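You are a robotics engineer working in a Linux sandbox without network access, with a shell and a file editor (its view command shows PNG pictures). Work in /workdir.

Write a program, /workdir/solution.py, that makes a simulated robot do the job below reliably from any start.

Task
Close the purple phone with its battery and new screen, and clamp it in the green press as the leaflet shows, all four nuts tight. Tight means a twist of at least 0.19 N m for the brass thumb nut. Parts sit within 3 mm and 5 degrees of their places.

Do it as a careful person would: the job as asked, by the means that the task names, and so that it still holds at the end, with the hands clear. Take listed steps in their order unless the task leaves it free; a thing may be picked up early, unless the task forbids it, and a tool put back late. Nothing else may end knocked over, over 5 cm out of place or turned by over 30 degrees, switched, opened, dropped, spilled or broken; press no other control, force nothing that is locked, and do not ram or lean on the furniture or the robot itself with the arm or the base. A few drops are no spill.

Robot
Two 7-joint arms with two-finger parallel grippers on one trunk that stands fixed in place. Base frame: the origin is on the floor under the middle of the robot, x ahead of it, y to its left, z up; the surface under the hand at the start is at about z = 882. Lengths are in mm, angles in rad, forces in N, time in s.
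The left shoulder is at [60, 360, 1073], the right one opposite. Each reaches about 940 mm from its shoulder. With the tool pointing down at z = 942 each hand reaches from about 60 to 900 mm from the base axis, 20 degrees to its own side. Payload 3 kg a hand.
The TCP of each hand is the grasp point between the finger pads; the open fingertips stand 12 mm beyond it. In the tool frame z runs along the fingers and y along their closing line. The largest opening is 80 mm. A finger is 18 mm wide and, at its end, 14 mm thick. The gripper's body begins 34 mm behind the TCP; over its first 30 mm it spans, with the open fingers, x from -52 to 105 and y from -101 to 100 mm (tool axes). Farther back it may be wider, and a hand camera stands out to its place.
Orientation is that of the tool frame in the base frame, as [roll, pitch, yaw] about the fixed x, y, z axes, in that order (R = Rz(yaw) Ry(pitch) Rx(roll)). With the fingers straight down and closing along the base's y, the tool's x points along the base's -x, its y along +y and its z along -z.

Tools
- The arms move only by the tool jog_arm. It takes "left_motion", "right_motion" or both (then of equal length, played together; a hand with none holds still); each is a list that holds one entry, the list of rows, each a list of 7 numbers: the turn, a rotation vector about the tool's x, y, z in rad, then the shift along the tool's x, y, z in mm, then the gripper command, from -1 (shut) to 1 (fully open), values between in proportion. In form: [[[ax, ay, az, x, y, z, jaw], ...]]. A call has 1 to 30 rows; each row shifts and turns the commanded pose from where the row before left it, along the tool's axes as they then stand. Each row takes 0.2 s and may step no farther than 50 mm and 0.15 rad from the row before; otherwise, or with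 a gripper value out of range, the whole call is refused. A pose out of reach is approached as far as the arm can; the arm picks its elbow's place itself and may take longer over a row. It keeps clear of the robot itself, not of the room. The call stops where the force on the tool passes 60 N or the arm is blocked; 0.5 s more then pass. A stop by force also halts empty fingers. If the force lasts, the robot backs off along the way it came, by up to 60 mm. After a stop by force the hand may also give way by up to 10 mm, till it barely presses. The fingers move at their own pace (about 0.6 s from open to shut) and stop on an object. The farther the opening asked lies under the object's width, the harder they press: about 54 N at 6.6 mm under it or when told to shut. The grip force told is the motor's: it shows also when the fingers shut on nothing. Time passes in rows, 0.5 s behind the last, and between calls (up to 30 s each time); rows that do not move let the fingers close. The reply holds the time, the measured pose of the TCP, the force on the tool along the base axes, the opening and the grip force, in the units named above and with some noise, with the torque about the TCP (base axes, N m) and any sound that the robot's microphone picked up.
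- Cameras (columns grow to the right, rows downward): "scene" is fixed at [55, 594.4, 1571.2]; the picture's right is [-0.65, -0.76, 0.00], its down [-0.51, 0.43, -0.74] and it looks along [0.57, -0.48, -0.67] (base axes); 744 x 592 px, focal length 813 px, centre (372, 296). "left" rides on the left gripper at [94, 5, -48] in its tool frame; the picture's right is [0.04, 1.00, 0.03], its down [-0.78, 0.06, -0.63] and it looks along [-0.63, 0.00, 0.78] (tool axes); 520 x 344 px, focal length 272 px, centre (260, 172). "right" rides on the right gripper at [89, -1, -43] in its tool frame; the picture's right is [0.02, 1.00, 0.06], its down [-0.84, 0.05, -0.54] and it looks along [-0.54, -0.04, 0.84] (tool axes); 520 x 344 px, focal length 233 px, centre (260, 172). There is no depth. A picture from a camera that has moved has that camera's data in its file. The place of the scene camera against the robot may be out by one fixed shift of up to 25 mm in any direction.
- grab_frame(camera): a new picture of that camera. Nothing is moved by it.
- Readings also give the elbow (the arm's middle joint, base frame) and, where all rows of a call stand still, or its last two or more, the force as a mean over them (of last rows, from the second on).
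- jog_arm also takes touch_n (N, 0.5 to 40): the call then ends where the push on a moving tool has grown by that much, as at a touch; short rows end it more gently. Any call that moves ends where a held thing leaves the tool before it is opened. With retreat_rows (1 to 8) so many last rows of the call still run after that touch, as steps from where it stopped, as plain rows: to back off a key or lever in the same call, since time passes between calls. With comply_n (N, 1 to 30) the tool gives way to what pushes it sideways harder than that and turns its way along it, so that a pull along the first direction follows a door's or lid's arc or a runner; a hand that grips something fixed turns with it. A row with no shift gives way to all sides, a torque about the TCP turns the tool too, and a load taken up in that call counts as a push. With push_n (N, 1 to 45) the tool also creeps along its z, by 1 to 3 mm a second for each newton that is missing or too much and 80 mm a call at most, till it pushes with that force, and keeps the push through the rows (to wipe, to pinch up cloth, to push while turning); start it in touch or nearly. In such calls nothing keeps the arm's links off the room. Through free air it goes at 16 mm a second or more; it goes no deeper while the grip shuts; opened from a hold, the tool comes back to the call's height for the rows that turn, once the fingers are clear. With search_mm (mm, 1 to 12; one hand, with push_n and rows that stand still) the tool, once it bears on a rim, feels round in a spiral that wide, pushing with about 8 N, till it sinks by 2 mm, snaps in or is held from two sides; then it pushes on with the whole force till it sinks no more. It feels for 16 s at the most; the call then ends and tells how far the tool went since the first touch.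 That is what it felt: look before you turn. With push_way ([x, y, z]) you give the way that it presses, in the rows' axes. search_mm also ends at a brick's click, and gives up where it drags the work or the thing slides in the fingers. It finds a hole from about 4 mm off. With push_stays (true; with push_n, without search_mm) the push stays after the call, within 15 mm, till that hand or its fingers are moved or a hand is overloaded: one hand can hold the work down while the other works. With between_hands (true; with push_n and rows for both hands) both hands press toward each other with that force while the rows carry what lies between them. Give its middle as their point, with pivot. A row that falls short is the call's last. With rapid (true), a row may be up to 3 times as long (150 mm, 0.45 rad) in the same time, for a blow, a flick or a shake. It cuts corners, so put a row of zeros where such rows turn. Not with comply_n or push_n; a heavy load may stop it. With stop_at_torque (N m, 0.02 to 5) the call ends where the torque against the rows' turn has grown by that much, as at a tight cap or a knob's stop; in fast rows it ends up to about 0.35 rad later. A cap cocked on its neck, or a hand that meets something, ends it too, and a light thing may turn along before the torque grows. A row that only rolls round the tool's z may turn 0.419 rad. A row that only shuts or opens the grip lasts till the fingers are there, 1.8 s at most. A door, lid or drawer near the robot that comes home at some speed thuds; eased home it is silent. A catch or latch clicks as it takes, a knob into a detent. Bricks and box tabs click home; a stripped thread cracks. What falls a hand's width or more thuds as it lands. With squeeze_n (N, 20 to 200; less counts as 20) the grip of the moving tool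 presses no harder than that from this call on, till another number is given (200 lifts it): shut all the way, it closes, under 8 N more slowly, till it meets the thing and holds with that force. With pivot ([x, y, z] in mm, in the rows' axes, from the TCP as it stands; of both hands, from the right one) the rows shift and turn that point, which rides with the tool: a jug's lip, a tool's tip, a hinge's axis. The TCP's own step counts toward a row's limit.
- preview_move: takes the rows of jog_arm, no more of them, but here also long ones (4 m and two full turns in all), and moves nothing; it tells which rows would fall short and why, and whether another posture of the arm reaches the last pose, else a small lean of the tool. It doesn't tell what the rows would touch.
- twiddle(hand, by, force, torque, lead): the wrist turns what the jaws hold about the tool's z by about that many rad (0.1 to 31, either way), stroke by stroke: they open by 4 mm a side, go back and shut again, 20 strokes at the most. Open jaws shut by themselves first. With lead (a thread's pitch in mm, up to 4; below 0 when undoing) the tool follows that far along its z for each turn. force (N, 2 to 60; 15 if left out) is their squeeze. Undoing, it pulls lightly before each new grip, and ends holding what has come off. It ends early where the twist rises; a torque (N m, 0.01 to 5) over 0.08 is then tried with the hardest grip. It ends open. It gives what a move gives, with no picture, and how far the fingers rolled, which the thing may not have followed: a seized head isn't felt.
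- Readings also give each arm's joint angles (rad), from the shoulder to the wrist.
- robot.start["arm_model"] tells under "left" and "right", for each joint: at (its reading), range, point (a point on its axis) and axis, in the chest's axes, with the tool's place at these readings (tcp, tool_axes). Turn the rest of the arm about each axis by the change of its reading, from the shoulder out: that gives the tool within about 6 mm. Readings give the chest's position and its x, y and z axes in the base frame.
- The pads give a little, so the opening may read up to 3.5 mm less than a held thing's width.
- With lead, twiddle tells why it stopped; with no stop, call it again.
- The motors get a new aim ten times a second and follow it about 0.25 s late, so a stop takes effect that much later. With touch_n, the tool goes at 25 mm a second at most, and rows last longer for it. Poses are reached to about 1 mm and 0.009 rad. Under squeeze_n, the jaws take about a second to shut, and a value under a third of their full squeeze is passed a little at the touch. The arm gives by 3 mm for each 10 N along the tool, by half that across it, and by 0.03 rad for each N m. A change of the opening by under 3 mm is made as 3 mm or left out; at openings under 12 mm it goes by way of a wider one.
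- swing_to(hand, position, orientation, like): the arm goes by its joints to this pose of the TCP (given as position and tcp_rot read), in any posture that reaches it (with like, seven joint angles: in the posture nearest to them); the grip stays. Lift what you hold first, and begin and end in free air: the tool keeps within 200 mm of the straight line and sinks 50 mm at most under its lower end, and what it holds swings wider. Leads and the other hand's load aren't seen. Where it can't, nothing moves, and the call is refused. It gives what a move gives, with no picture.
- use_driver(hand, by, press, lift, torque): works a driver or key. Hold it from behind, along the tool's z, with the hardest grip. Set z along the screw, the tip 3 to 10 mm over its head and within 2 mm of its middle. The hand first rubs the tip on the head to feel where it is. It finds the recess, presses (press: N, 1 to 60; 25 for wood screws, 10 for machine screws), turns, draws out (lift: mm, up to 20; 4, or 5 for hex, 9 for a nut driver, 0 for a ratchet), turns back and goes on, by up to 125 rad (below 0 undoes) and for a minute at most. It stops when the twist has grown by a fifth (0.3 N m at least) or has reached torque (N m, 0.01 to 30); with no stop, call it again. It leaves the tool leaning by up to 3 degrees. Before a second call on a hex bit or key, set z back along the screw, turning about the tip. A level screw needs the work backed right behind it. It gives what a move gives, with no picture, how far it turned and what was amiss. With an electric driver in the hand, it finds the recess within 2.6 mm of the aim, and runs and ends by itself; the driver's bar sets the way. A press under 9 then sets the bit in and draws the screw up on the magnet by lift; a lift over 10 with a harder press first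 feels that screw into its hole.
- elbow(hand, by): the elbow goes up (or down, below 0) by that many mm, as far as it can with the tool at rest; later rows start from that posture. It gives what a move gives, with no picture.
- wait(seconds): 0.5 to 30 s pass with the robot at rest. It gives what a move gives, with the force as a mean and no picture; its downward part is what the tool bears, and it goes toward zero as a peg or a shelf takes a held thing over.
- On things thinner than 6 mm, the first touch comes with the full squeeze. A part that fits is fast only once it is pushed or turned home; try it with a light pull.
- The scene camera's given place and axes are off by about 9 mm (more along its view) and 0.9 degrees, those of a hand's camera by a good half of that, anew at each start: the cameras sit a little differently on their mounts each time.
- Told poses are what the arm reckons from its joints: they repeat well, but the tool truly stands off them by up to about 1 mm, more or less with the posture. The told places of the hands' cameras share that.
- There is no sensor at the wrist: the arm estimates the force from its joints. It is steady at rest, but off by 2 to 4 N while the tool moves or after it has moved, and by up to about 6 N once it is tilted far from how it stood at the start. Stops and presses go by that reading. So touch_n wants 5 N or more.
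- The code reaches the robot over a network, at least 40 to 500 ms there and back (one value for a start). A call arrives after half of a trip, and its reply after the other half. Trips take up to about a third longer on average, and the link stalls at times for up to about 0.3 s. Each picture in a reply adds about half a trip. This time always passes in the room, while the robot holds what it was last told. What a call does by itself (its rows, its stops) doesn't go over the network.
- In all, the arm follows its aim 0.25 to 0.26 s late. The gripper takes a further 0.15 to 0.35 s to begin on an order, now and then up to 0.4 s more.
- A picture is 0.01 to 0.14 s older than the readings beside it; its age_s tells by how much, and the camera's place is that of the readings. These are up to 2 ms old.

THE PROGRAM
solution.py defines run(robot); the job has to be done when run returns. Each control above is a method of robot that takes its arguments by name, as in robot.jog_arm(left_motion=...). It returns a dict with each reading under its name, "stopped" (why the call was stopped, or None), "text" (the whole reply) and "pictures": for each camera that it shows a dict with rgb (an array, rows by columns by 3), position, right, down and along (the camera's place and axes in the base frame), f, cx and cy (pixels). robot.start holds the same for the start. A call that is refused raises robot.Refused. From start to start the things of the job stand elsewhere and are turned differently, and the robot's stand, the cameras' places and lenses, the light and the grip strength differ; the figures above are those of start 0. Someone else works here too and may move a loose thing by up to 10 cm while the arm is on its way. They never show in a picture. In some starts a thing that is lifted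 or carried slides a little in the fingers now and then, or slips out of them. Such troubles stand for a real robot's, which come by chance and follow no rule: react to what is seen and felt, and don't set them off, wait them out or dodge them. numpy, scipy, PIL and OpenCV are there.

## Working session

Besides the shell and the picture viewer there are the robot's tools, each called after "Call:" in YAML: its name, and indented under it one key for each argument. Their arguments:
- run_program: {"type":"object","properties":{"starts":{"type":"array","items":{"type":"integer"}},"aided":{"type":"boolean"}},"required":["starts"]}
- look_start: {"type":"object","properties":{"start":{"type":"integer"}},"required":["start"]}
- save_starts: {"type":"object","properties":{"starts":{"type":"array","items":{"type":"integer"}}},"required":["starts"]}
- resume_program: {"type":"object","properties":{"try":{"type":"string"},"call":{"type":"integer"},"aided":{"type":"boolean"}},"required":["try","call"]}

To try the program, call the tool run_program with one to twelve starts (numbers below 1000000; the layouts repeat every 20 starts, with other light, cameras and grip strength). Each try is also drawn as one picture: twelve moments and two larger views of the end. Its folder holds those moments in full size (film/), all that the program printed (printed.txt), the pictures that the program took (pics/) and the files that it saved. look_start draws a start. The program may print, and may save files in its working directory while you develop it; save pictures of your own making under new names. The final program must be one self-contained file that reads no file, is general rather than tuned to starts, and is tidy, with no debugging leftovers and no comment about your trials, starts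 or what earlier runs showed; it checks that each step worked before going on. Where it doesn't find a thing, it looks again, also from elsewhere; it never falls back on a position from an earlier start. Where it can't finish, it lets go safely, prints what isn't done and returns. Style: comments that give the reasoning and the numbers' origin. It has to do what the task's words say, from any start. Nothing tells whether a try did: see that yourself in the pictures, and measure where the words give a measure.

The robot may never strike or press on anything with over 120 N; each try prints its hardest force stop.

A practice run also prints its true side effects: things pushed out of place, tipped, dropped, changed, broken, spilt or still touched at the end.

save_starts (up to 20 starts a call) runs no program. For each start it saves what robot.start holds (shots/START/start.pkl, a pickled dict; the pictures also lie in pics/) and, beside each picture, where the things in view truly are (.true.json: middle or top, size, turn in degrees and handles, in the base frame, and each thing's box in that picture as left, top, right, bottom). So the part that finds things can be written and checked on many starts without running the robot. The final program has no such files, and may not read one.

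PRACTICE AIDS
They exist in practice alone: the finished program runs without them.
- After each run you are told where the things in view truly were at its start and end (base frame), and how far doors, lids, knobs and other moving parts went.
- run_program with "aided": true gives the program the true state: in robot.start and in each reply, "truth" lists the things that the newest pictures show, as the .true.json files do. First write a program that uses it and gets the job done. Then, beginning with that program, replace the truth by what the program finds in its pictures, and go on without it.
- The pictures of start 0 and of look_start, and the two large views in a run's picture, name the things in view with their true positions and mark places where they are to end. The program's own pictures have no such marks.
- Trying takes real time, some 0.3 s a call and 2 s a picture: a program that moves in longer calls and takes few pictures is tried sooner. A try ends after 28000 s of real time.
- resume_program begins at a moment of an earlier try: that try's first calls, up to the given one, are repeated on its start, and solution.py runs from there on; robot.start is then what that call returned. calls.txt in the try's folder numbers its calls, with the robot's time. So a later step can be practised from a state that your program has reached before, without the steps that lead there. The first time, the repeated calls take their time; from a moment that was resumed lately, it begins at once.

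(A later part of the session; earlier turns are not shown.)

```bash
cd /workdir && ls && wc -l solution.py src/*.py && ls -d runs/* 2>/dev/null | tail -5; cat dev/sm.sh; cat dev/t31.py
```

```text
build.py
dev
pics
runs
shots
solution.py
src
start0
tmp
  1628 solution.py
    85 src/10_head.py
   211 src/20_models.py
   465 src/30_vision.py
   158 src/40_arm.py
   657 src/50_job.py
  3204 total
runs/034_start218
runs/034_start219
runs/035_start213
runs/035_start215
runs/036_start213
#!/bin/bash
# summary of a batch
for d in /workdir/runs/$1*; do echo "== $(basename $d): $(cat $d/printed.txt | cut -c1-150)"; grep "TROUBLE\|CRASH\|aside\|  gone\|handed\|INJECT\|^[0-9]* [0-9]*   STOP" $d/log.txt | cut -c1-${W:-140} | head -${N:-10}
awk '$3=="down" && $4>3.5 {printf "%s down %s; ",$1,$4} $3=="pull" && $4>0.4 {printf "%s pull %s; ",$1,$4} $3=="NUT"{n=$4} $3=="twist" && $4>0.19{printf "%s:%s@%s ",n,$4,$5} END{print ""}' $d/log.txt; done
import sys,glob,pickle,numpy as np,os
def load(d):
    f=open(d+'/rec.pkl','rb');R=[]
    while 1:
        try:R.append(pickle.load(f))
        except EOFError:return R
w=lambda a:(a+180)%360-180
def rows(d):
    R=load('runs/'+d);pos=[];O=[]
    for n,(name,k,r) in enumerate(R):
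        if 0<k.get('stop_at_torque',0)<=0.4:
            h='left' if 'left_motion' in k else 'right';st=bool(r['stopped']);e=n+st
            p=np.array(r[h+'_position'])
            def tr(x,nm):
                c=[t for t in x.get('truth') or [] if t['name'].endswith(nm)]
                return min(c,key=lambda t:np.linalg.norm(np.subtract(t['centre'][:2],p[:2])))
            pl=tr(r,'plate');a=np.radians(pl['yaw']);v=p[:2]-pl['centre'][:2];q=(int(v@[np.cos(a),np.sin(a)]>0),int(v@[-np.sin(a),np.cos(a)]>0))
            T=[R[m][2][h+'_ft_torque'][2] for m in (n-2,n-1,e,e+1,e+2)]
            dn=-w(tr(R[e+2][2],'nut')['yaw']-tr(R[n-2][2],'nut')['yaw']);dp=-w(tr(R[e+2][2],'plate')['yaw']-tr(R[n-2][2],'plate')['yaw'])
            F=np.array(R[e][2][h+'_ft_force'])-R[e+2][2][h+'_ft_force']
            O.append(dict(n=n,q=q,st=st,tw=T[2]-T[4],T=T,rel=dn-dp,pl=dp,F=F,g=k['stop_at_torque'],dz=R[e][2][h+'_position'][2]-R[n-1][2][h+'_position'][2],ff=r[h+'_finger_force']))
    return O
if __name__=='__main__':
  for d in sys.argv[1:]:
    O=rows(d);print(d,O[0]['ff'])
    for q in sorted({o['q'] for o in O}):
        for o in O:
            if o['q']==q and (o['st'] or o['tw']>0.13 or o['pl']>1): print(q,o['n'],'S' if o['st'] else '-','tw %.2f'%o['tw'],'g%.2f'%o['g'],[round(t*100) for t in o['T']],'rel %d pl %d'%(o['rel'],o['pl']),o['F'].round(),'dz %.1f'%o['dz'])
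```

```bash
cd /workdir && cat src/50_job.py
```

```text
# ----------------------------------------------------------------- the job

class Grip:
    """How a part is held."""

    def __init__(self, spans, tips, spare, squeeze, play=0.0):
        self.spans = spans  # between the fingers: across the part and, if that fits the hand, along it
        self.tips = tips  # the fingertips' height over its underside
        self.spare = spare  # how much higher they may stay and still hold it
        self.squeeze = squeeze
        self.play = play  # how far from its middle the fingers may take it


GENTLE, FULL = 20, 200  # the least and the greatest squeeze that can be asked for
GRIPS = {
    PAD: Grip([59], 0.8, 2.5, GENTLE, play=20),
    PHONE: Grip([59], 1.2, 3.0, 25, play=20),
    BATTERY: Grip([50, 62], 1.0, 1.8, GENTLE, play=16),
    SCREEN: Grip([58.4], -0.7, 2.0, GENTLE, play=20),  # so thin that the tips reach past it, beside its pedestal
    PLATE: Grip([HANDLE_WIDTH], 11, 8.0, FULL),
    SPACER: Grip([20], 1.2, 3.0, 40),  # these two firmly, or a touch on the stud cocks them between the pads
    NUT: Grip([27.6], 4.0, 5.5, FULL),
}
GAP = 8.0  # the open jaws leave half of this on each side of a part
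CARRY = 92.0  # over the bench; the studs end at 60 mm and a nut on them at 73
LEAD = 1.25 / (2 * np.pi)  # an M8 thread, per radian
FREE_TURN = 4.6 * 2 * np.pi  # a nut meets its spacer 6 to 7 mm down the stud, after five turns or more
FLAT = np.pi / 2  # a nut offers the jaws the same faces again after a quarter turn
SNUG = 0.1  # N m; a free nut takes 0.02
TIGHT = 0.22  # a little more than the 0.19 asked for
TWIST_DOUBT = 0.16  # three times the scatter of one reading
AMPLE = 0.45  # a nut this tight is left alone: another try would only push the press round
BEAR_DOWN = 7.0  # the arm's give at 20 N; by its weight alone the press may slide round from 0.3 N m on


class Place:
    """Where a part belongs: on or in which thing, at which offset, and how deep under the mouth of its guides."""

    def __init__(self, host, offset, depth):
        self.host, self.offset, self.depth = host, offset, depth

    @property
    def pose(self):
        return self.host.pose @ shift(*self.offset)


def hand_points(opening):
    """Points on the underside of the hand, in the tool frame."""
    points = []
    for middle, half, _ in hand_solids(opening):
        ticks = [np.linspace(-size, size, int(size / 4) + 3) for size in half[:2]] + [[half[2]]]
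        points.append(middle + np.stack(np.meshgrid(*ticks), -1).reshape(-1, 3))
    return np.vstack(points)


def is_tight(nut):
    """The twist only grows as a nut goes down, so the mean of its last readings errs on the safe side."""
    return nut.twists[-1] > TIGHT and any(np.mean(nut.twists[-count:]) > TIGHT + TWIST_DOUBT / np.sqrt(count)
                                          for count in range(1, len(nut.twists)))


class Job:
    def __init__(self, robot):
        self.left, self.right = self.arms = Arm(robot, "left"), Arm(robot, "right")
        self.scene, self.press = None, None
        self.landmark = None  # what shows where the press stands: itself, or the pressure plate once that hides it
        self.arm = None  # the one that is over the work; the other is parked
        self.balked = []  # tool poses at which a grasp has failed

    # ---- getting about

    def travel(self, arm, target, height=CARRY + FINGERTIP):
        """Goes to the target by way of a height that clears everything on the bench."""
        waypoints = [shift(z=self.scene.bench + height - pose[2, 3]) @ pose for pose in (arm.aim, target)
                     if pose[2, 3] < self.scene.bench + height - 3]
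        arm.go(*waypoints, target, stride=ROW_SHIFT / (2.5 if arm.load else 1))  # what slips out is not flung

    def other(self, arm):
        return self.right if arm is self.left else self.left

    def berth(self, arm):
        return shift(380, arm.way * max(arm.way * self.press.pose[1, 3] + 350, 380), self.scene.bench + 320) @ DOWN

    def park(self, arm):
        self.travel(arm, self.berth(arm))
        with contextlib.suppress(Trouble):  # the elbow wanders over many moves, until it is in the other hand's way
            arm.swing(arm.pose)

    def engage(self, arm):
        if self.arm is not arm:
            self.park(self.other(arm))
            self.arm = arm

    def engage_for(self, pose):
        """Takes the arm that reaches the pose best, but does not change arms without need."""
        self.engage(max(self.arms, key=lambda arm: (arm.ease(pose), arm is self.arm)))

    def view(self, arm, point, distance, angle, lean=0.0):
        """Takes a picture of the point, from this distance and with the hand at this heading."""
        hand = turn(z=angle) @ turn(y=lean) @ DOWN
        # The camera sits at about (90, 0, -45) in the tool frame. Between 0 and 50 degrees
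        # from the fingers' line it sees the bench, beyond that the fingers.
        sighted = np.array([90, 0, -45]) + distance * np.array([-np.sin(0.5), 0, np.cos(0.5)])
        arm.opening = 80.0
        self.travel(arm, arm.within_reach(shift(*point) @ hand @ shift(*-sighted)))
        return arm.look()

    # ---- finding the work

    def survey(self):
        """Looks over the bench in front of the robot, finds the press and calibrates both cameras on it."""
        scene = self.scene = Scene()
        self.arm, shots = None, []
        for arm in self.arms:
            arm.eye = Eye()
        for lean, x in ((0.25, 470), (0.15, 620), (0.45, 330)):
            for arm, y in ((self.right, -170), (self.left, 230)):
                shots.append(self.view(arm, [x, y, scene.bench], 410, 0, lean))
                scene.find(PRESS, shots[-1])
            if scene.things and len(shots) > 2:
                break
        else:
            raise Trouble("the press is not to be seen")
        self.press = self.landmark = scene.things[0]
        self.press.loose = False
        for arm in self.arms:
            self.engage(arm)
            self.calibrate(arm)
        scene.find_back(self.press, shots)
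        for shot in shots:
            scene.refresh(shot)
        note("survey missing", {model.name: scene.missing(model) for model in KIT if scene.missing(model)})

    def calibrate(self, arm):
        """Finds where the camera truly sits on the hand: only then does the press stand still in all views."""
        scene, press, known = self.scene, self.press, self.press.pose
        inner = np.sign(arm.twist_range.mean())  # the way in which the wrist has room
        doubt = LYING * ([1, 1, 2, 1, 1, 1] if arm is self.arms[0] else [0.1, 0.1, 0.1, 1, 1, 0.05])
        shots = []
        for aside, distance, angle, lean in ((0, 260, 0, 0.4), (0, 200, 1.7, 0), (0, 200, 0.85, 0.3),
                                             (55, 200, 0, 0), (-55, 200, 0, 0), (0, 165, 0, 0)):
            shots.append(self.view(arm, outward(press.pose, [-10, aside, BASE_TOP]), distance,
                                   heading(press.pose) + inner * angle, lean))
            lined_up = [shot for shot in shots if scene.line_up(press, shot)]
            if lined_up:
                scene.fit(press, lined_up, doubt, NARROW, calibrate=True)
            note("  cal", min(scene.edge_share(press, [shot]) for shot in shots), len(lined_up), step_between(np.eye(4), arm.eye.error) * [1, 1, 1, 1e3, 1e3, 1e3], scene.scale * 100, press.pose, level=len(shots) < 6)
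        if min(scene.edge_share(press, [shot]) for shot in shots) < 0.45:
            raise Trouble(f"the {arm.side} camera could not be calibrated")
        if arm is self.arms[0]:
            scene.bench, scene.scale_doubt = press.pose[2, 3], 1e-6
        elif level_distance(known, press.pose) > 5:
            raise Trouble("the press has been moved")
        else:  # each arm's told poses are off in their own way
            arm.bias = known @ np.linalg.inv(press.pose)
            note("  bias", step_between(known, press.pose) * [1, 1, 1, 1e3, 1e3, 1e3])
            arm.aim, press.pose = arm.bias @ arm.aim, known

    def search(self, model):
        """Looks over the bench, piece by piece, until all parts of this kind are accounted for."""
        scene, shots = self.scene, []
        spots = [self.press.pose @ shift(x, y) for x in (0, 170) for y in (130, -60, -270)]
        for spot in sorted(spots, key=lambda spot: level_distance(spot, self.arm.aim)):
            self.engage_for(spot)
            shots.append(self.view(self.arm, spot[:3, 3], 270, heading(self.press.pose), 0.1))
            scene.refresh(shots[-1])
            if not scene.missing(model):
                return
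        scene.find_fallen(model, shots)
        if not scene.loose(model):
            raise Trouble(f"no {model.name} is to be seen")

    def follow_press(self, shot):
        """Measures the press anew, as it stands loose."""
        scene, press, before = self.scene, self.press, self.press.pose
        scene.fit(press, [shot], STANDING, NARROW[1:])
        note("  press", scene.edge_share(press, [shot]), step_between(before, press.pose) * [1, 1, 1, 1e3, 1e3, 1e3], press.pose, truth=press)
        lost = scene.belies(press, shot, 100, 0.25)
        change, press.pose = press.pose @ np.linalg.inv(before), before
        if lost:
            raise Trouble("the press is not where it was")
        scene.move_press(change)

    def look_at_press(self, angle=0.0):
        """Takes a picture of the whole press, in which it can be followed also if it has been pushed far."""
        shot = self.view(self.arm, outward(self.press.pose, [-10, 0, BASE_TOP]), 190, heading(self.press.pose) + angle)
        if self.scene.edge_share(self.press, [shot]) < 0.6:
            self.scene.catch_up(self.landmark, shot)
        return shot

    # ---- taking a part

    def choose(self, things, goal):
        """Takes the arm and returns the thing that suit each other and the goal best."""
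        def merit(pair):
            arm, thing = pair
            fetch, bring = arm.ease(thing.pose), arm.ease(goal)
            return 10 * min(fetch, 0) + min(fetch, bring), arm is self.arm, -level_distance(thing.pose, goal)

        arm, thing = max(((arm, thing) for arm in self.arms for thing in things), key=merit)
        self.engage(arm)
        return thing

    def grasps(self, thing):
        """The ways to take the thing: the tool's pose in its frame, and the span between the fingers."""
        model, grip, scale = thing.model, GRIPS[thing.model], self.scene.scale
        tips = grip.tips * scale
        if model.symmetry:
            ways = [(turn(z=quarter * np.pi / 2 + half) @ shift(x, 0, tips), span)
                    for quarter, span in enumerate(grip.spans) for half in (0, np.pi)
                    for x in {0, grip.play, -grip.play}]
        elif tilt(thing.pose) < TIPPED:
            foot = shift(z=model.height * scale) @ DOWN if thing.pose[2, 2] < 0 else shift()
            ways = [(foot @ turn(z=spin) @ shift(z=max(tips, 10 * abs(lean))) @ turn(y=lean), grip.spans[0])
                    for spin in np.arange(36) * np.pi / 18 for lean in (0, -0.35, 0.35)]  # to lean away from the press
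        else:  # from straight above, by the ends of its level diameter
            level = np.linalg.inv(thing.pose) @ shift(*self.scene.middle(thing) - 4 * UP)
            facing = np.arctan2(thing.pose[1, 2], thing.pose[0, 2])
            halves = (np.pi,) if tilt(thing.pose) > 1 else (np.pi, 0)  # it is righted best if it faces the camera
            ways = [(level @ turn(z=facing + half), grip.spans[0]) for half in halves]
        return [(way @ shift(z=FINGERTIP) @ DOWN, span * scale) for way, span in ways]

    def plan_grasp(self, thing, goal, shot):
        """Settles on the grasp that keeps best clear of the neighbours, the mat's edge and the leaflet."""
        scene, arm = self.scene, self.arm
        others = [other for other in scene.things + scene.pedestals if other is not thing]

        def merit(way):
            grasp, span = way
            tool = thing.pose @ grasp
            points = outward(tool, hand_points(span + GAP))
            in_mat = (points[:, 2] < scene.bench + MAT - 1) * sample(shot.colour("blue"), shot.pixels(points)[None])
            wrist = min(arm.wrist_room(tool), arm.wrist_room(self.turned(thing.model, goal, grasp) @ grasp))
            failures = sum(level_distance(tool, pose) < 10 and abs(wrap(heading(tool) - heading(pose), np.pi)) < 0.5
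                           for pose in self.balked)
            clearance = scene.clearance(points, others)
            # All in mm of clearance, of which 1 is little and 5 are plenty. A straight wrist and a square hold
            # settle the ties; a leaning hold is the last resort, as the thing must be set down again from it.
            return (min(4 * (clearance - 1), clearance, 5) + 0.25 * min(scene.room(points), 20)
                    - min(0.4 * in_mat.sum(), 6) - 6 * failures + 30 * min(wrist - 0.3, 0)
                    - abs(wrap(heading(tool) - heading(self.press.pose))) - 0.1 * np.hypot(*grasp[:2, 3])
                    - 22 * tilt(grasp))

        thing.grasp, thing.span = max(self.grasps(thing), key=merit)
        note("  grasp", thing.pose @ thing.grasp, "clear", scene.clearance(outward(thing.pose @ thing.grasp, hand_points(thing.span + GAP)), others), "room", scene.room(outward(thing.pose @ thing.grasp, hand_points(thing.span + GAP))), "merit", merit((thing.grasp, thing.span)))

    def turned(self, model, goal, grasp):
        """Of the goal's equivalent turns, the one that suits the wrist."""
        if model is NUT:  # wound back, so that the first stroke is a long one
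            return goal @ turn(z=self.arm.twist_range[1] - 0.4 + self.arm.bearing(goal) - heading(goal @ grasp))
        if not model.symmetry:
            return goal @ turn(z=-heading(grasp))
        return min((goal @ turn(z=angle) for angle in np.arange(0, 6, model.symmetry)),
                   key=lambda pose: abs(wrap(heading(pose @ grasp) - heading(goal))))

    def give_up_on(self, thing, shot):
        """Someone has moved the thing. It is forgotten, and the same shot may show where it is now."""
        self.scene.things.remove(thing)
        self.scene.refresh(shot)
        raise Trouble(f"the {thing.model.name} is not where it was")

    def approach(self, thing, goal):
        """Measures the thing and its neighbours from afar, and the thing again with the hand just over it."""
        scene, arm = self.scene, self.arm
        far = self.view(arm, thing.pose[:3, 3], 200, heading(self.press.pose))
        shots = [far]
        if tilt(thing.pose) > 0.03 or not scene.confirm(thing, shots) or scene.edge_share(thing, shots) < 0.8:
            shots.append(self.view(arm, thing.pose[:3, 3] + [0, 70 * arm.way, 0], 200, heading(self.press.pose)))
            if not scene.confirm(thing, shots):
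                self.give_up_on(thing, far)
        for other in scene.things:
            if other.loose and tilt(other.pose) < 0.03 and 0 < level_distance(other.pose, thing.pose) < 110:
< truncated lines 273-375 >
...ravel(arm, shift(z=20) @ tool, CARRY + FINGERTIP + GRIPS[thing.model].tips)
        short = arm.feel(shift(z=-PEDESTAL) @ tool, force=7, stride=2)
        note("  aside", tool, short - PEDESTAL, truth=thing)
        thing.pose, thing.loose = shift(z=min(short - PEDESTAL, 0)) @ spot, True

    def clear_hand(self):
        """Leaves the hand empty and high, whatever state a broken-off step has left it in."""
        if self.arm.load and self.holds() and self.arm.load.grasp[2, 2] > np.cos(0.1):
            self.turn_over()
        if self.arm.load and self.holds():
            self.set_aside()
        elif self.arm.load:
            self.scene.things.remove(self.arm.load)
        self.let_go()

    # ---- putting it in

    def measure_held(self, thing, host):
        """Measures how the thing sits in the fingers now and, in the same picture, what it is to go into."""
        self.check_hold()
        scene, shot = self.scene, self.arm.look()
        thing.pose = before = shot.tool @ np.linalg.inv(thing.grasp)
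        if thing.model.symmetry:
            share = scene.fit(thing, [shot], HELD, WIDE[2:])
            share = scene.refit(thing, [shot], share, [before], SLID, FAR + WIDE)
        else:  # often only its near rim shows, which cannot tell forward from down; it is down that things slide
            share = scene.fit(thing, [shot], HELD_ROUND, WIDE[2:])
        note("  held", share, step_between(before, thing.pose) * [1, 1, 1, 1e3, 1e3, 1e3], self.arm.width, self.arm.reading("finger_force"), truth=thing)
        thing.grasp = np.linalg.inv(thing.pose) @ shot.tool
        self.follow_press(shot)
        if host is not self.press:  # the phone has half a millimetre of play between the guides
            scene.fit(host, [shot], STANDING, NARROW[1:])
            note("  host", scene.edge_share(host, [shot]), step_between(self.press.pose, host.pose) * [1, 1, 1, 1e3, 1e3, 1e3], truth=host)

    def insert(self, thing, place):
        """Carries the thing over its place, lines it up there and lowers it until it touches."""
        arm, model = self.arm, thing.model
        if not model.symmetry:  # a round part's frame is turned to the hand's
            thing.grasp = turn(z=-heading(thing.grasp)) @ thing.grasp
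        spin = np.linalg.inv(place.pose) @ self.turned(model, place.pose, thing.grasp)

        def tool(height, offset=(0, 0)):
            return place.pose @ spin @ shift(*offset, height) @ thing.grasp

        self.travel(arm, tool(self.scene.bench + CARRY - place.pose[2, 3]), CARRY + thing.grasp[2, 3])
        self.measure_held(thing, place.host)
        # The jaws centre it sideways, so a miss is most likely a lengthwise one.
        for offset in ((0, 0), (0, 0), (1.3, 0), (-1.3, 0), (0, 1.3), (0, -1.3)):
            arm.go(tool(place.depth + 5), stride=20)
            self.measure_held(thing, place.host)
            note("  off", offset, step_between(tool(place.depth + 5), arm.pose) * [1, 1, 1, 1e3, 1e3, 1e3])
            # The fingers come to rest on the phone's rim before the battery is down.
            end = place.depth + FINGERTIP - thing.grasp[2, 3] if model is BATTERY else 0
            short = arm.feel(tool(place.depth + 3, offset), tool(end - 2, offset), force=10, stride=2) - 2
            note("  down", short, step_between(tool(end), arm.pose) * [1, 1, 1, 1e3, 1e3, 1e3], arm.reading("ft_force"), arm.width)
            # From half way down its guides it slides the rest by itself.
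            if short < max(3.5, place.depth / 2) and (model is not NUT or self.start_thread(thing)):
                thing.pose = place.pose @ spin
                return
            self.check_hold()
            arm.go(shift(z=tool(place.depth + 5)[2, 3] - arm.aim[2, 3]) @ arm.aim, stride=10)
        raise Trouble(f"the {model.name} does not go in")

    def sits(self, thing, shot):
        """Whether the shot shows the thing at its pose, within the task's 3 mm and 5 degrees."""
        flat = thing.model is not SPACER
        seen = Thing(thing.model if flat else SPACER_ON_PLATE, thing.pose)
        share = self.scene.fit(seen, [shot], np.repeat([3, 0.02 if flat else 1e-6], 3))
        note("  inspect", share, self.scene.colour_match(seen, shot), step_between(thing.pose, seen.pose) * [1, 1, 1, 1e3, 1e3, 1e3], truth=seen)
        if np.any(np.abs(step_between(thing.pose, seen.pose)) > [3, 3, 5, 0.12, 0.12, 0.087]):
            return False  # one picture tells height and tilt less well
        if flat:
            return share > 0.55 and self.scene.colour_match(seen, shot)[0] > 0.4
        return share > 0.68  # a bare stud, its hole and the plate's corner pass for up to 0.6 of a spacer's edges

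    def take_stock(self, thing, place):
        """Looks at the press after a try. Tells whether the thing is in its place, be it put or fallen there."""
        scene, shot = self.scene, self.look_at_press()
        self.follow_press(shot)
        if thing.loose or thing.model is NUT:  # a nut is left on its stud only if it held when pulled
            return thing in scene.things and not thing.loose
        if thing in scene.things:
            scene.things.remove(thing)
        thing.pose = place.pose
        if self.sits(thing, shot) or any(self.sits(thing, self.look_at_press(angle)) for angle in (-0.6, 0.6)):
            scene.things.append(thing)
        return thing in scene.things

    def add(self, model, place):
        """Brings one part of this kind to its place in the press."""
        scene, thing, trouble = self.scene, None, "it does not sit right"
        for _ in range(8):
            try:
                self.clear_hand()
                if thing and self.take_stock(thing, place):
                    return thing
                note("ADD", model.name)
                if scene.missing(model):
                    self.search(model)
                goal, loose = place.pose, scene.loose(model)
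                thing = self.choose([thing] if thing in loose else loose, goal)
                self.approach(thing, goal)
                self.pick(thing)
                # If it is held askew, or the place is the other arm's, the next try begins by setting it aside.
                if thing.grasp[2, 2] < -np.cos(0.1) and self.arm.ease(goal) >= 0:
                    self.insert(thing, place)
                    self.release()
            except Trouble as latest:
                note("TROUBLE", latest)
                trouble = latest
        raise Trouble(f"a {model.name} could not be put in: {trouble}")

    # ---- the nuts

    def stroke(self, nut, angle, stride=ROW_ROLL, bear_down=False, **options):
        """Turns the gripped nut by the angle, or as far as the wrist can. Tells why the robot stopped early."""
        arm = self.arm
        before, end = arm.twist(arm.pose), arm.twist_range[0]
        angle = min(angle, before - end - 0.3, 1.1 * (arm.wrist - end - 0.25))  # other joints do a tenth of a roll
        start = shift(*(arm.pose - arm.aim)[:2, 3]) @ arm.aim  # the stud has drawn the hand toward its axis
        if bear_down:  # slanting toward the shoulder, as the arm gives outward by 0.3 of what it gives upward
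            start[:3, 3] = arm.pose[:3, 3] + BEAR_DOWN * np.r_[0.3 * unit((arm.shoulder - start)[:2, 3]), -1]
        stopped = arm.roll(start, angle, angle * LEAD * self.scene.scale, stride, **options)
        nut.turned += before - arm.twist(arm.pose)
        note("  stroke", angle, nut.turned / 2 / np.pi, bool(stopped), arm.pose, arm.reading("ft_force"), arm.wrist, arm.width, truth=nut, level=1)
        return stopped

    def start_thread(self, nut):
        """Gives a nut that bears on its stud a first turn, and tries with a light pull whether it has taken."""
        arm = self.arm
        self.check_hold()
        nut.turned = 0.0
        self.stroke(nut, 2 * np.pi, 0.3)
        seat = shift(z=arm.pose[2, 3] - arm.aim[2, 3]) @ arm.aim
        arm.play([shift(z=2.5) @ seat] * 2)  # the arm gives by this much at 8 N
        rise = arm.pose[2, 3] - seat[2, 3]
        note("  pull", rise, arm.reading("ft_force"))
        arm.play([seat])
        self.check_hold()
        return rise < 0.4

    def nut_pose(self, nut):
        """Where the turns so far have brought the nut from its pose on top of the stud."""
        return nut.pose @ shift(z=-nut.turned * LEAD * self.scene.scale) @ turn(z=-nut.turned)

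    def nut_hold(self, nut):
        """The tool's pose on the nut's flats, with the wrist wound back."""
        arm, hold = self.arm, self.nut_pose(nut) @ shift(z=GRIPS[NUT].tips + FINGERTIP) @ DOWN
        return hold @ turn(z=FLAT * np.ceil((arm.twist(hold) - arm.twist_range[1] + 0.3) / FLAT))

    def reach_nut(self, nut):
        """Puts the open fingers round a nut on its stud. Turning the others may have shifted the press."""
        self.engage_for(nut.pose)
        self.look_at_press()
        scene, arm = self.scene, self.arm
        arm.opening = nut.span + GAP
        self.travel(arm, shift(z=35) @ self.nut_hold(nut))
        shot, seen = arm.look(), Thing(NUT, self.nut_pose(nut))
        scene.things.remove(nut)
        share = scene.fit(seen, [shot], PUSHED)
        scene.things.append(nut)
        note("  nut", share, seen.pose[:3, 3] - self.nut_pose(nut)[:3, 3], seen.pose, truth=seen)
        if share < 0.3:  # chance alone gives up to 0.2
            raise Trouble("a nut is not to be seen on its stud")
        scene.move_press(seen.pose @ np.linalg.inv(self.nut_pose(nut)))
        if arm.feel(shift(z=20) @ self.nut_hold(nut), self.nut_hold(nut), force=10) > 4:
            raise Trouble("the fingers do not get round a nut")

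    def grip_nut(self, nut, squeeze):
        self.arm.set_jaws(0.0, squeeze_n=squeeze)
        self.arm.load = nut
        self.check_hold()

    def run_down(self, nut):
        """Spins the nut down, stroke by stroke, until it is just short of its spacer or runs stiffly."""
        arm = self.arm
        for _ in range(9):
            self.grip_nut(nut, GENTLE)
            nut.snug = bool(self.stroke(nut, FREE_TURN - nut.turned, stop_at_torque=0.45))
            self.check_hold()
            self.scene.move_press(shift(*0.7 * (arm.pose - nut.pose)[:2, 3]))  # the feel is truer than the picture
            self.release()
            if nut.snug or nut.turned > FREE_TURN - 0.5:
                return
            hold = self.nut_hold(nut)
            back = arm.twist(hold) - arm.twist(arm.aim)
            if arm.roll(hold @ turn(z=back), -back, stop_at_torque=0.6):
                raise Trouble("the open fingers catch on a nut")
            arm.correct_aim(0.5)

    def tighten(self, nut):
        """Turns the nut on by half a turn at most, and reads the twist that it takes. Tells whether it is tight."""
        arm, end = self.arm, nut.turned + 2.5
        for _ in range(6):
            idle = arm.torque
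            self.grip_nut(nut, FULL)
            # Slowly, as the arm stops late. Only as far as one call goes, since each counts the torque's growth anew,
            # on top of what the grip has put on. And a snug nut by little, since the press may turn along unfelt.
            growth, height = min(max(0.33 + idle - arm.torque, 0.15), 0.33), arm.pose[2, 3]
            stopped = self.stroke(nut, 0.2 if nut.snug else 1.15, 0.04, bear_down=True, stop_at_torque=growth)
            if stopped:  # the stop has eased the arm; load it again to read the twist at rest
                self.stroke(nut, 0.08, 0.03, bear_down=True)
            self.check_hold()
            held, rest = arm.torque, np.r_[arm.pose[:2, 3], height]
            self.release()
            nut.twists.append(held - arm.torque)  # the zero is read before the arm moves, as it shifts with each move
            nut.snug = bool(stopped) or nut.twists[-1] > SNUG
            note("  twist", nut.twists[-1], nut.turned / 2 / np.pi, truth=nut, level=nut.twists[-1] < 0.19)
            arm.play([shift(*rest - arm.aim[:3, 3]) @ arm.aim])
            if is_tight(nut) or nut.turned > end:
                break
        return is_tight(nut)

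    def clamp(self, nuts):
        """Takes the nuts crosswise, round after round, so that the plate goes down evenly, until all stay tight."""
        pending, high, failures = list(nuts), list(nuts), 0
        for _ in range(60):
            nut = pending.pop(0)
            note("NUT", nuts.index(nut))
            before, tight = nut.turned, False
            try:
                self.let_go()
                self.reach_nut(nut)
                if nut in high:
                    self.run_down(nut)
                    high.remove(nut)
                else:
                    tight = self.tighten(nut)
            except Trouble as trouble:
                note("TROUBLE", trouble)
                self.release()
                failures += 1
                if failures > 5:
                    raise Trouble(f"the nuts could not be tightened: {trouble}") from trouble
            if nut.turned - before > 0.6:  # the plate may have gone down, which eases the other nuts
                pending += [other for other in nuts if other not in pending + [nut] and other.twists[-1] < AMPLE]
            if not tight:
                pending.append(nut)
            if not pending:
                return
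        raise Trouble(f"{len(pending)} of the nuts do not get tight")

    # ---- the whole

    def work(self):
        """The leaflet's steps. Each part's height is the sum of those under it."""
        def place(host, x, y, height, mouth):
            return Place(host, np.array([x, y, height]) * self.scene.scale, (mouth - height) * self.scene.scale)

        try:
            self.survey()
        except Trouble:
            self.withdraw()
            self.survey()
        press = self.press
        self.add(PAD, place(press, 0, 0, BASE_TOP, GUIDE_TOP))
        phone = self.add(PHONE, place(press, 0, 0, 20.0, GUIDE_TOP))
        self.add(BATTERY, place(phone, BAY_MIDDLE, 0, BAY_FLOOR, PHONE.height))
        self.add(SCREEN, place(press, 0, 0, 27.6, GUIDE_TOP))
        self.add(PAD, place(press, 0, 0, 30.4, GUIDE_TOP))
        self.landmark = self.add(PLATE, place(press, 0, 0, 36.2, STUD_TOP))
        for x, y in STUDS:
            self.add(SPACER, place(press, x, y, 44.2, STUD_TOP))
        self.clamp([self.add(NUT, place(press, x, y, STUD_TOP - 0.5, STUD_TOP)) for x, y in STUDS])

    def withdraw(self):
        """Puts down what is still held and takes the hand away from the work."""
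        if self.arm:
            self.clear_hand()
            self.park(self.arm)


def run(robot):
    job = Job(robot)
    try:
        job.work()
        print("The phone is closed and clamped, all four nuts are tight.")
    except Trouble as trouble:
        print(f"Not done, the phone is not clamped: {trouble}.")
    try:
        job.withdraw()
    except Trouble as trouble:
        print(f"The hand could not be taken clear: {trouble}.")
```

```bash
cd /workdir && python build.py && wc -l solution.py && python -c "import ast;ast.parse(open('solution.py').read())" && grep -n "twists\|snug" src/*.py | head -20 && sed -n 270,378p src/50_job.py
```

```text
1629 lines
1628 solution.py
src/20_models.py:208:        self.turned, self.twists = 0.0, [0.0]  # how far a nut has been screwed on, and the twist read at each stroke
src/20_models.py:209:        self.snug = False  # whether a nut has met resistance
src/50_job.py:58:    return nut.twists[-1] > TIGHT and any(np.mean(nut.twists[-count:]) > TIGHT + TWIST_DOUBT / np.sqrt(count)
src/50_job.py:59:                                          for count in range(1, len(nut.twists)))
src/50_job.py:553:            nut.snug = bool(self.stroke(nut, FREE_TURN - nut.turned, stop_at_torque=0.45))
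src/50_job.py:557:            if nut.snug or nut.turned > FREE_TURN - 0.5:
src/50_job.py:572:            # on top of what the grip has put on. And a snug nut by little, since the press may turn along unfelt.
src/50_job.py:574:            stopped = self.stroke(nut, 0.2 if nut.snug else 1.15, 0.04, bear_down=True, stop_at_torque=growth)
src/50_job.py:580:            nut.twists.append(held - arm.torque)  # the zero is read before the arm moves, as it shifts with each move
src/50_job.py:581:            nut.snug = bool(stopped) or nut.twists[-1] > SNUG
src/50_job.py:582:            note("  twist", nut.twists[-1], nut.turned / 2 / np.pi, truth=nut, level=nut.twists[-1] < 0.19)
src/50_job.py:610:                pending += [other for other in nuts if other not in pending + [nut] and other.twists[-1] < AMPLE]
                self.give_up_on(thing, far)
        for other in scene.things:
            if other.loose and tilt(other.pose) < 0.03 and 0 < level_distance(other.pose, thing.pose) < 110:
                scene.confirm(other, [far], NARROW)
        scene.refresh(far)
        for _ in range(3):  # the near view may show that it is tipped, which calls for another grasp
            planned = thing.pose
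            self.plan_grasp(thing, goal, far)
            arm.opening = thing.span + GAP
            self.travel(arm, thing.pose @ thing.grasp @ shift(z=-38))
            shots.append(arm.look())
            scene.measure(thing, shots)
            note("  lies", [round(scene.edge_share(thing, [shot]), 2).item() for shot in shots], thing.pose, truth=thing)
            if scene.belies(thing, shots[-1], 30, 0.45):
                self.give_up_on(thing, shots[-1])
            if tilt(np.linalg.inv(planned) @ thing.pose) < 0.1:
                return
        raise Trouble(f"it cannot be told how the {thing.model.name} lies")

    def pick(self, thing):
        """Puts the fingers round the thing, grips it and lifts it off."""
        scene, arm, grip = self.scene, self.arm, GRIPS[thing.model]
        tool = thing.pose @ thing.grasp
        self.balked.append(tool)
        short = arm.feel(tool @ shift(z=-25), tool, force=8)
        note("  short", short, step_between(tool, arm.pose) * [1, 1, 1, 1e3, 1e3, 1e3], arm.reading("ft_force"))
        if short > grip.spare:
            raise Trouble(f"the fingers met something beside the {thing.model.name}")
        thing.grasp = np.linalg.inv(thing.pose) @ arm.pose
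        # Shut all the way, the jaws would fold a pad once it begins to bow.
        arm.set_jaws(thing.span - 2.5 if thing.model is PAD else 0.0, squeeze_n=grip.squeeze)
        note("  gripped", arm.width, thing.span, arm.reading("finger_force"))
        arm.load, thing.loose = thing, False
        self.check_hold()
        self.balked.pop()
        scene.leave_pedestal(thing)
        arm.go(shift(z=10) @ arm.aim, stride=10)

    def holds(self):
        """The pads give, so the opening reads up to 3.5 mm less than what is held; a nut's flats take 2 more."""
        return -5.5 < self.arm.width - self.arm.load.span < 2.5 and self.arm.reading("finger_force") > 3

    def check_hold(self):
        if not self.holds():
            raise Trouble(f"the {self.arm.load.model.name} is not between the fingers")

    def release(self):
        arm = self.arm
        if arm.load:
            span = min(arm.load.span, arm.width + 3.5)
            if arm.load.model is BATTERY:  # the fingers slip off the phone's rim, and must not pinch its sides then
                span = max(span, PHONE.width * self.scene.scale)
            arm.set_jaws(span + GAP)
            arm.load = None

    def let_go(self):
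        """Opens the jaws and lifts the hand clear."""
        self.release()
        rise = self.scene.bench + CARRY + FINGERTIP - self.arm.aim[2, 3]
        if rise > 3:
            self.arm.go(shift(z=rise) @ self.arm.aim)

    def turn_over(self):
        """Passes an upturned nut to the other hand: high over the bench, face to face, with the fingers crossed."""
        giver, taker, nut = self.arm, self.other(self.arm), self.arm.load
        grasp = turn(z=heading(nut.grasp) + np.pi / 2) @ shift(z=GRIPS[NUT].tips + FINGERTIP) @ DOWN
        meeting = shift(450, 0, self.scene.bench + 350)  # before the chest, where both arms reach
        try:
            taker.set_jaws(nut.span + 2 * GAP)
            giver.swing(meeting @ turn(x=-giver.way * np.pi / 2) @ DOWN @ turn(z=np.pi / 4))
            tool = giver.pose @ np.linalg.inv(nut.grasp) @ grasp
            taker.swing(tool @ shift(z=-160))
            taker.play([tool @ shift(z=-back) for back in (120, 80, 40)])
            if taker.play([tool], touch_n=15):
                raise Trouble("the fingers do not get round a nut")
            taker.set_jaws(0.0, squeeze_n=GENTLE)
            self.release()
            self.arm, taker.load, nut.grasp = taker, nut, grasp
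            note("  handed", taker.width, taker.reading("finger_force"), taker.reading("ft_force"), truth=nut)
        finally:
            for arm in (taker, giver):
                arm.play([arm.aim @ shift(z=-back) for back in (40, 80)])
            for arm in (taker, giver):
                arm.swing(self.berth(arm))

    def set_aside(self):
        """Stands the held thing on a vacant pedestal, from where either arm can take it afresh."""
        scene, arm, thing = self.scene, self.arm, self.arm.load
        others = [other for other in scene.things if other is not thing]

        def merit(pose):  # free, in reach, and as far as may be from the press and the leaflet
            top = pose[None, :3, 3]
            return (scene.clearance(top, others) > 20, min(arm.ease(pose) for arm in self.arms) > 0,
                    min(level_distance(pose, self.press.pose), scene.room(top)))

        spot = max((pedestal.pose for pedestal in scene.pedestals
                    if not thing.model.symmetry or pedestal.model is PEDESTALS[thing.model]), key=merit)
        if thing.model.symmetry:
            spot = self.turned(thing.model, spot, thing.grasp)
            tool = spot @ thing.grasp
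        else:  # a tipped part is righted as far as the hand can lean this low, and falls flat from there
            spot = shift(*spot[:3, 3]) @ turn(z=heading(self.press.pose))
            lean = np.clip(np.arctan2(thing.grasp[2, 0], -thing.grasp[2, 2]), -0.3, 0.65)
            middle = UP * thing.model.height / 2
            tool = spot @ shift(*middle) @ turn(y=lean) @ DOWN @ shift(*-inward(thing.grasp, middle))
        self.travel(arm, shift(z=20) @ tool, CARRY + FINGERTIP + GRIPS[thing.model].tips)
        short = arm.feel(shift(z=-PEDESTAL) @ tool, force=7, stride=2)
        note("  aside", tool, short - PEDESTAL, truth=thing)
        thing.pose, thing.loose = shift(z=min(short - PEDESTAL, 0)) @ spot, True
```

Call:
run_program:
  starts: [215,213,156,205]
  aided: true

```text
start 215: the program ran to its end; ended at 1037 s after 566 calls; force stops 0; side effects: none; picture: runs/037_start215/film.png
truly, at the start (base frame, mm): green screen press middle [430.0, -12.0, 901.0], turned -19.0 degrees; red press pad middle [374.0, -211.0, 888.0], turned -2.0 degrees; open purple phone middle [470.0, 119.0, 889.0], turned -2.0 degrees; pouch battery middle [559.0, -273.0, 887.0], turned -11.0 degrees; replacement screen middle [377.0, -122.0, 886.0], turned -2.0 degrees; red press pad middle [544.0, -354.0, 888.0], turned -11.0 degrees; pressure plate middle [585.0, -140.0, 901.0], turned -101.0 degrees; nylon spacer middle [656.0, 72.0, 882.0], turned 165.0 degrees; nylon spacer middle [676.0, 10.0, 882.0], turned -130.0 degrees; nylon spacer middle [549.0, 11.0, 882.0], turned -105.0 degrees; nylon spacer middle [579.0, -30.0, 882.0], turned 172.0 degrees; brass thumb nut middle [617.0, 28.0, 885.0], turned 79.0 degrees; brass thumb nut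 middle [621.0, -14.0, 885.0], turned -107.0 degrees; brass thumb nut middle [585.0, 92.0, 885.0], turned 54.0 degrees; brass thumb nut middle [566.0, 38.0, 885.0], turned -38.0 degrees; phone mat middle [470.0, 119.0, 879.0], turned -92.0 degrees
truly, at the end (base frame, mm): green screen press middle [428.0, -13.0, 901.0], turned -24.0 degrees; red press pad middle [429.0, -13.0, 889.0], turned -24.0 degrees; open purple phone middle [429.0, -13.0, 896.0], turned -23.0 degrees; pouch battery middle [437.0, -17.0, 896.0], turned -23.0 degrees; replacement screen middle [429.0, -14.0, 900.0], turned -24.0 degrees; red press pad middle [428.0, -14.0, 904.0], turned -24.0 degrees; pressure plate middle [428.0, -13.0, 923.0], turned 156.0 degrees; nylon spacer middle [505.0, -4.0, 918.0], turned -145.0 degrees; nylon spacer middle [383.0, 50.0, 918.0], turned 179.0 degrees; nylon spacer middle [473.0, -77.0, 918.0], turned -62.0 degrees; brass thumb nut middle [506.0, -4.0, 928.0], turned -41.0 degrees; brass thumb nut middle [473.0, -77.0, 928.0], turned 127.0 degrees; brass thumb nut middle [351.0, -23.0, 928.0], turned -123.0 degrees; brass thumb nut middle [383.0, 50.0, 928.0], turned 166.0 degrees; bath lid middle [450.0, -579.0, 988.0], turned to -0.0 degrees (shut 0.0, open 105.0); corroded circuit board middle [306.0, -374.0, 875.0], turned 125.0 degrees
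truly, parts that move: bath lid turns from 0 (shut) to 105 (open) degrees: -0 at the start, -0 to -0 on the way, -0 at the end
The phone is closed and clamped, all four nuts are tight.

start 213: the program ran to its end; ended at 859 s after 490 calls; force stops 0; side effects: none; picture: runs/037_start213/film.png
truly, at the start (base frame, mm): green screen press middle [400.0, 66.0, 903.0], turned -1.0 degrees; red press pad middle [401.0, -138.0, 890.0], turned 4.0 degrees; open purple phone middle [364.0, 190.0, 891.0], turned 4.0 degrees; pouch battery middle [583.0, -158.0, 888.0], turned -176.0 degrees; replacement screen middle [396.0, -52.0, 888.0], turned 4.0 degrees; red press pad middle [586.0, -246.0, 889.0], turned 1.0 degrees; pressure plate middle [577.0, -21.0, 903.0], turned -118.0 degrees; nylon spacer middle [634.0, 229.0, 883.0], turned -85.0 degrees; nylon spacer middle [506.0, -152.0, 878.0], turned -113.0 degrees; nylon spacer middle [609.0, 129.0, 883.0], turned -47.0 degrees; nylon spacer middle [567.0, 223.0, 883.0], turned 121.0 degrees; brass thumb nut middle [579.0, 171.0, 886.0], turned -99.0 degrees; brass thumb nut middle [582.0, 100.0, 886.0], turned -25.0 degrees; brass thumb nut middle [533.0, 204.0, 886.0], turned 2.0 degrees; brass thumb nut middle [517.0, 120.0, 886.0], turned 170.0 degrees; press parts mat middle [582.0, -18.0, 880.0], turned -89.0 degrees
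truly, at the end (base frame, mm): green screen press middle [392.0, 59.0, 903.0], turned -7.0 degrees; pressure plate middle [392.0, 59.0, 926.0], turned 172.0 degrees; nylon spacer middle [466.0, 91.0, 921.0], turned -92.0 degrees; nylon spacer middle [455.0, 8.0, 922.0], turned -121.0 degrees; nylon spacer middle [328.0, 109.0, 921.0], turned -53.0 degrees; nylon spacer middle [317.0, 27.0, 921.0], turned 104.0 degrees; brass thumb nut middle [467.0, 92.0, 932.0], turned -25.0 degrees; brass thumb nut middle [456.0, 9.0, 932.0], turned 78.0 degrees; brass thumb nut middle [318.0, 27.0, 932.0], turned -95.0 degrees; brass thumb nut middle [328.0, 109.0, 931.0], turned 21.0 degrees; bath lid middle [541.0, -469.0, 989.0], turned to -0.0 degrees (shut 0.0, open 105.0); bath run key middle [446.0, -533.0, 926.0], slid to -0.0 (shut 0.0, open 2.0); corroded circuit board middle [342.0, -335.0, 876.0], turned 38.0 degrees; ultrasonic cleaning bath middle [515.0, -470.0, 930.0], turned -89.0 degrees; corroded circuit board middle [359.0, -230.0, 876.0], turned -92.0 degrees; phone mat middle [364.0, 190.0, 881.0], turned -86.0 degrees
truly, parts that move: bath lid turns from 0 (shut) to 105 (open) degrees: -0 at the start, -0 to -0 on the way, -0 at the end; bath run key slides from 0 (shut) to 2 (open) mm: -0 at the start, -0 to -0 on the way, -0 at the end
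The phone is closed and clamped, all four nuts are tight.

start 156: the program ran to its end; ended at 445 s after 305 calls; force stops 0; side effects: none; picture: runs/037_start156/film.png
truly, at the start (base frame, mm): green screen press middle [340.0, 151.0, 914.0], turned 14.0 degrees; red press pad middle [404.0, -81.0, 900.0], turned 15.0 degrees; open purple phone middle [332.0, 269.0, 900.0], turned 8.0 degrees; pouch battery middle [588.0, -44.0, 898.0], turned 14.0 degrees; replacement screen middle [381.0, 6.0, 898.0], turned 15.0 degrees; red press pad middle [608.0, -125.0, 899.0], turned 14.0 degrees; pressure plate middle [554.0, 88.0, 913.0], turned -76.0 degrees; nylon spacer middle [540.0, 308.0, 893.0], turned 51.0 degrees; nylon spacer middle [563.0, 274.0, 893.0], turned 16.0 degrees; nylon spacer middle [466.0, 212.0, 893.0], turned 23.0 degrees; nylon spacer middle [475.0, 311.0, 893.0], turned -83.0 degrees; brass thumb nut middle [512.0, 254.0, 896.0], turned 104.0 degrees; brass thumb nut middle [524.0, 206.0, 896.0], turned 104.0 degrees; brass thumb nut middle [555.0, 237.0, 896.0], turned -156.0 degrees; brass thumb nut middle [456.0, 257.0, 896.0], turned 168.0 degrees; phone mat middle [332.0, 269.0, 890.0], turned -82.0 degrees
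truly, at the end (base frame, mm): green screen press middle [341.0, 150.0, 914.0], turned 14.0 degrees; red press pad middle [341.0, 150.0, 901.0], turned 14.0 degrees; pressure plate middle [341.0, 150.0, 939.0], turned -167.0 degrees; nylon spacer middle [400.0, 208.0, 934.0], turned 55.0 degrees; nylon spacer middle [281.0, 92.0, 934.0], turned -8.0 degrees; nylon spacer middle [261.0, 175.0, 934.0], turned 171.0 degrees; nylon spacer middle [420.0, 125.0, 934.0], turned -80.0 degrees; brass thumb nut middle [512.0, 254.0, 896.0], turned 104.0 degrees; brass thumb nut middle [524.0, 206.0, 896.0], turned 104.0 degrees; brass thumb nut middle [555.0, 237.0, 896.0], turned -156.0 degrees; brass thumb nut middle [418.0, 295.0, 900.0], turned -122.0 degrees; bath lid middle [619.0, -367.0, 999.0], turned to -0.0 degrees (shut 0.0, open 105.0); bath run key middle [541.0, -451.0, 936.0], slid to -0.0 (shut 0.0, open 2.0); corroded circuit board middle [389.0, -303.0, 885.0], turned 160.0 degrees; ultrasonic cleaning bath middle [594.0, -374.0, 939.0], turned -76.0 degrees; corroded circuit board middle [401.0, -193.0, 885.0], turned 167.0 degrees
truly, parts that move: bath lid turns from 0 (shut) to 105 (open) degrees: -0 at the start, -0 to -0 on the way, -0 at the end; bath run key slides from 0 (shut) to 2 (open) mm: -0 at the start, -0 to -0 on the way, -0 at the end
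Not done, the phone is not clamped: a nut could not be put in: the nut is not where it was.

start 205: the program ran to its end; ended at 1125 s after 531 calls; force stops 0; side effects: none; picture: runs/037_start205/film.png
truly, at the start (base frame, mm): green screen press middle [348.0, 184.0, 918.0], turned -4.0 degrees; red press pad middle [357.0, -33.0, 904.0], turned 6.0 degrees; open purple phone middle [345.0, 315.0, 905.0], turned 15.0 degrees; pouch battery middle [599.0, -28.0, 902.0], turned -139.0 degrees; replacement screen middle [347.0, 61.0, 902.0], turned 6.0 degrees; red press pad middle [618.0, -112.0, 903.0], turned 13.0 degrees; pressure plate middle [573.0, 103.0, 917.0], turned 96.0 degrees; nylon spacer middle [577.0, 336.0, 897.0], turned -115.0 degrees; nylon spacer middle [566.0, 291.0, 897.0], turned -87.0 degrees; nylon spacer middle [485.0, 286.0, 897.0], turned -70.0 degrees; nylon spacer middle [526.0, 341.0, 897.0], turned -30.0 degrees; brass thumb nut middle [542.0, 225.0, 900.0], turned -89.0 degrees; brass thumb nut middle [529.0, -10.0, 900.0], turned -174.0 degrees; brass thumb nut middle [469.0, 330.0, 900.0], turned -63.0 degrees; brass thumb nut middle [484.0, 217.0, 900.0], turned 100.0 degrees; screen press leaflet middle [727.0, 218.0, 1011.0], turned -77.0 degrees
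truly, at the end (base frame, mm): green screen press middle [349.0, 176.0, 918.0], turned -10.0 degrees; pressure plate middle [348.0, 176.0, 941.0], turned -10.0 degrees; nylon spacer middle [425.0, 205.0, 936.0], turned -135.0 degrees; nylon spacer middle [410.0, 122.0, 936.0], turned -107.0 degrees; nylon spacer middle [285.0, 229.0, 936.0], turned -67.0 degrees; nylon spacer middle [272.0, 146.0, 936.0], turned -35.0 degrees; brass thumb nut middle [425.0, 206.0, 946.0], turned -4.0 degrees; brass thumb nut middle [411.0, 123.0, 946.0], turned 80.0 degrees; brass thumb nut middle [272.0, 146.0, 946.0], turned -35.0 degrees; brass thumb nut middle [286.0, 229.0, 946.0], turned -33.0 degrees; bath run key middle [535.0, -403.0, 940.0], slid to -0.0 (shut 0.0, open 2.0); bath lid middle [615.0, -321.0, 1003.0], turned to -0.0 degrees (shut 0.0, open 105.0); corroded circuit board middle [379.0, -250.0, 890.0], turned 138.0 degrees; ultrasonic cleaning bath middle [589.0, -327.0, 944.0], turned -77.0 degrees; phone mat middle [345.0, 315.0, 895.0], turned -75.0 degrees; corroded circuit board middle [383.0, -137.0, 890.0], turned 110.0 degrees
truly, parts that move: bath lid turns from 0 (shut) to 105 (open) degrees: -0 at the start, -0 to -0 on the way, -0 at the end; bath run key slides from 0 (shut) to 2 (open) mm: -0 at the start, -0 to -0 on the way, -0 at the end
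The phone is closed and clamped, all four nuts are tight.
```

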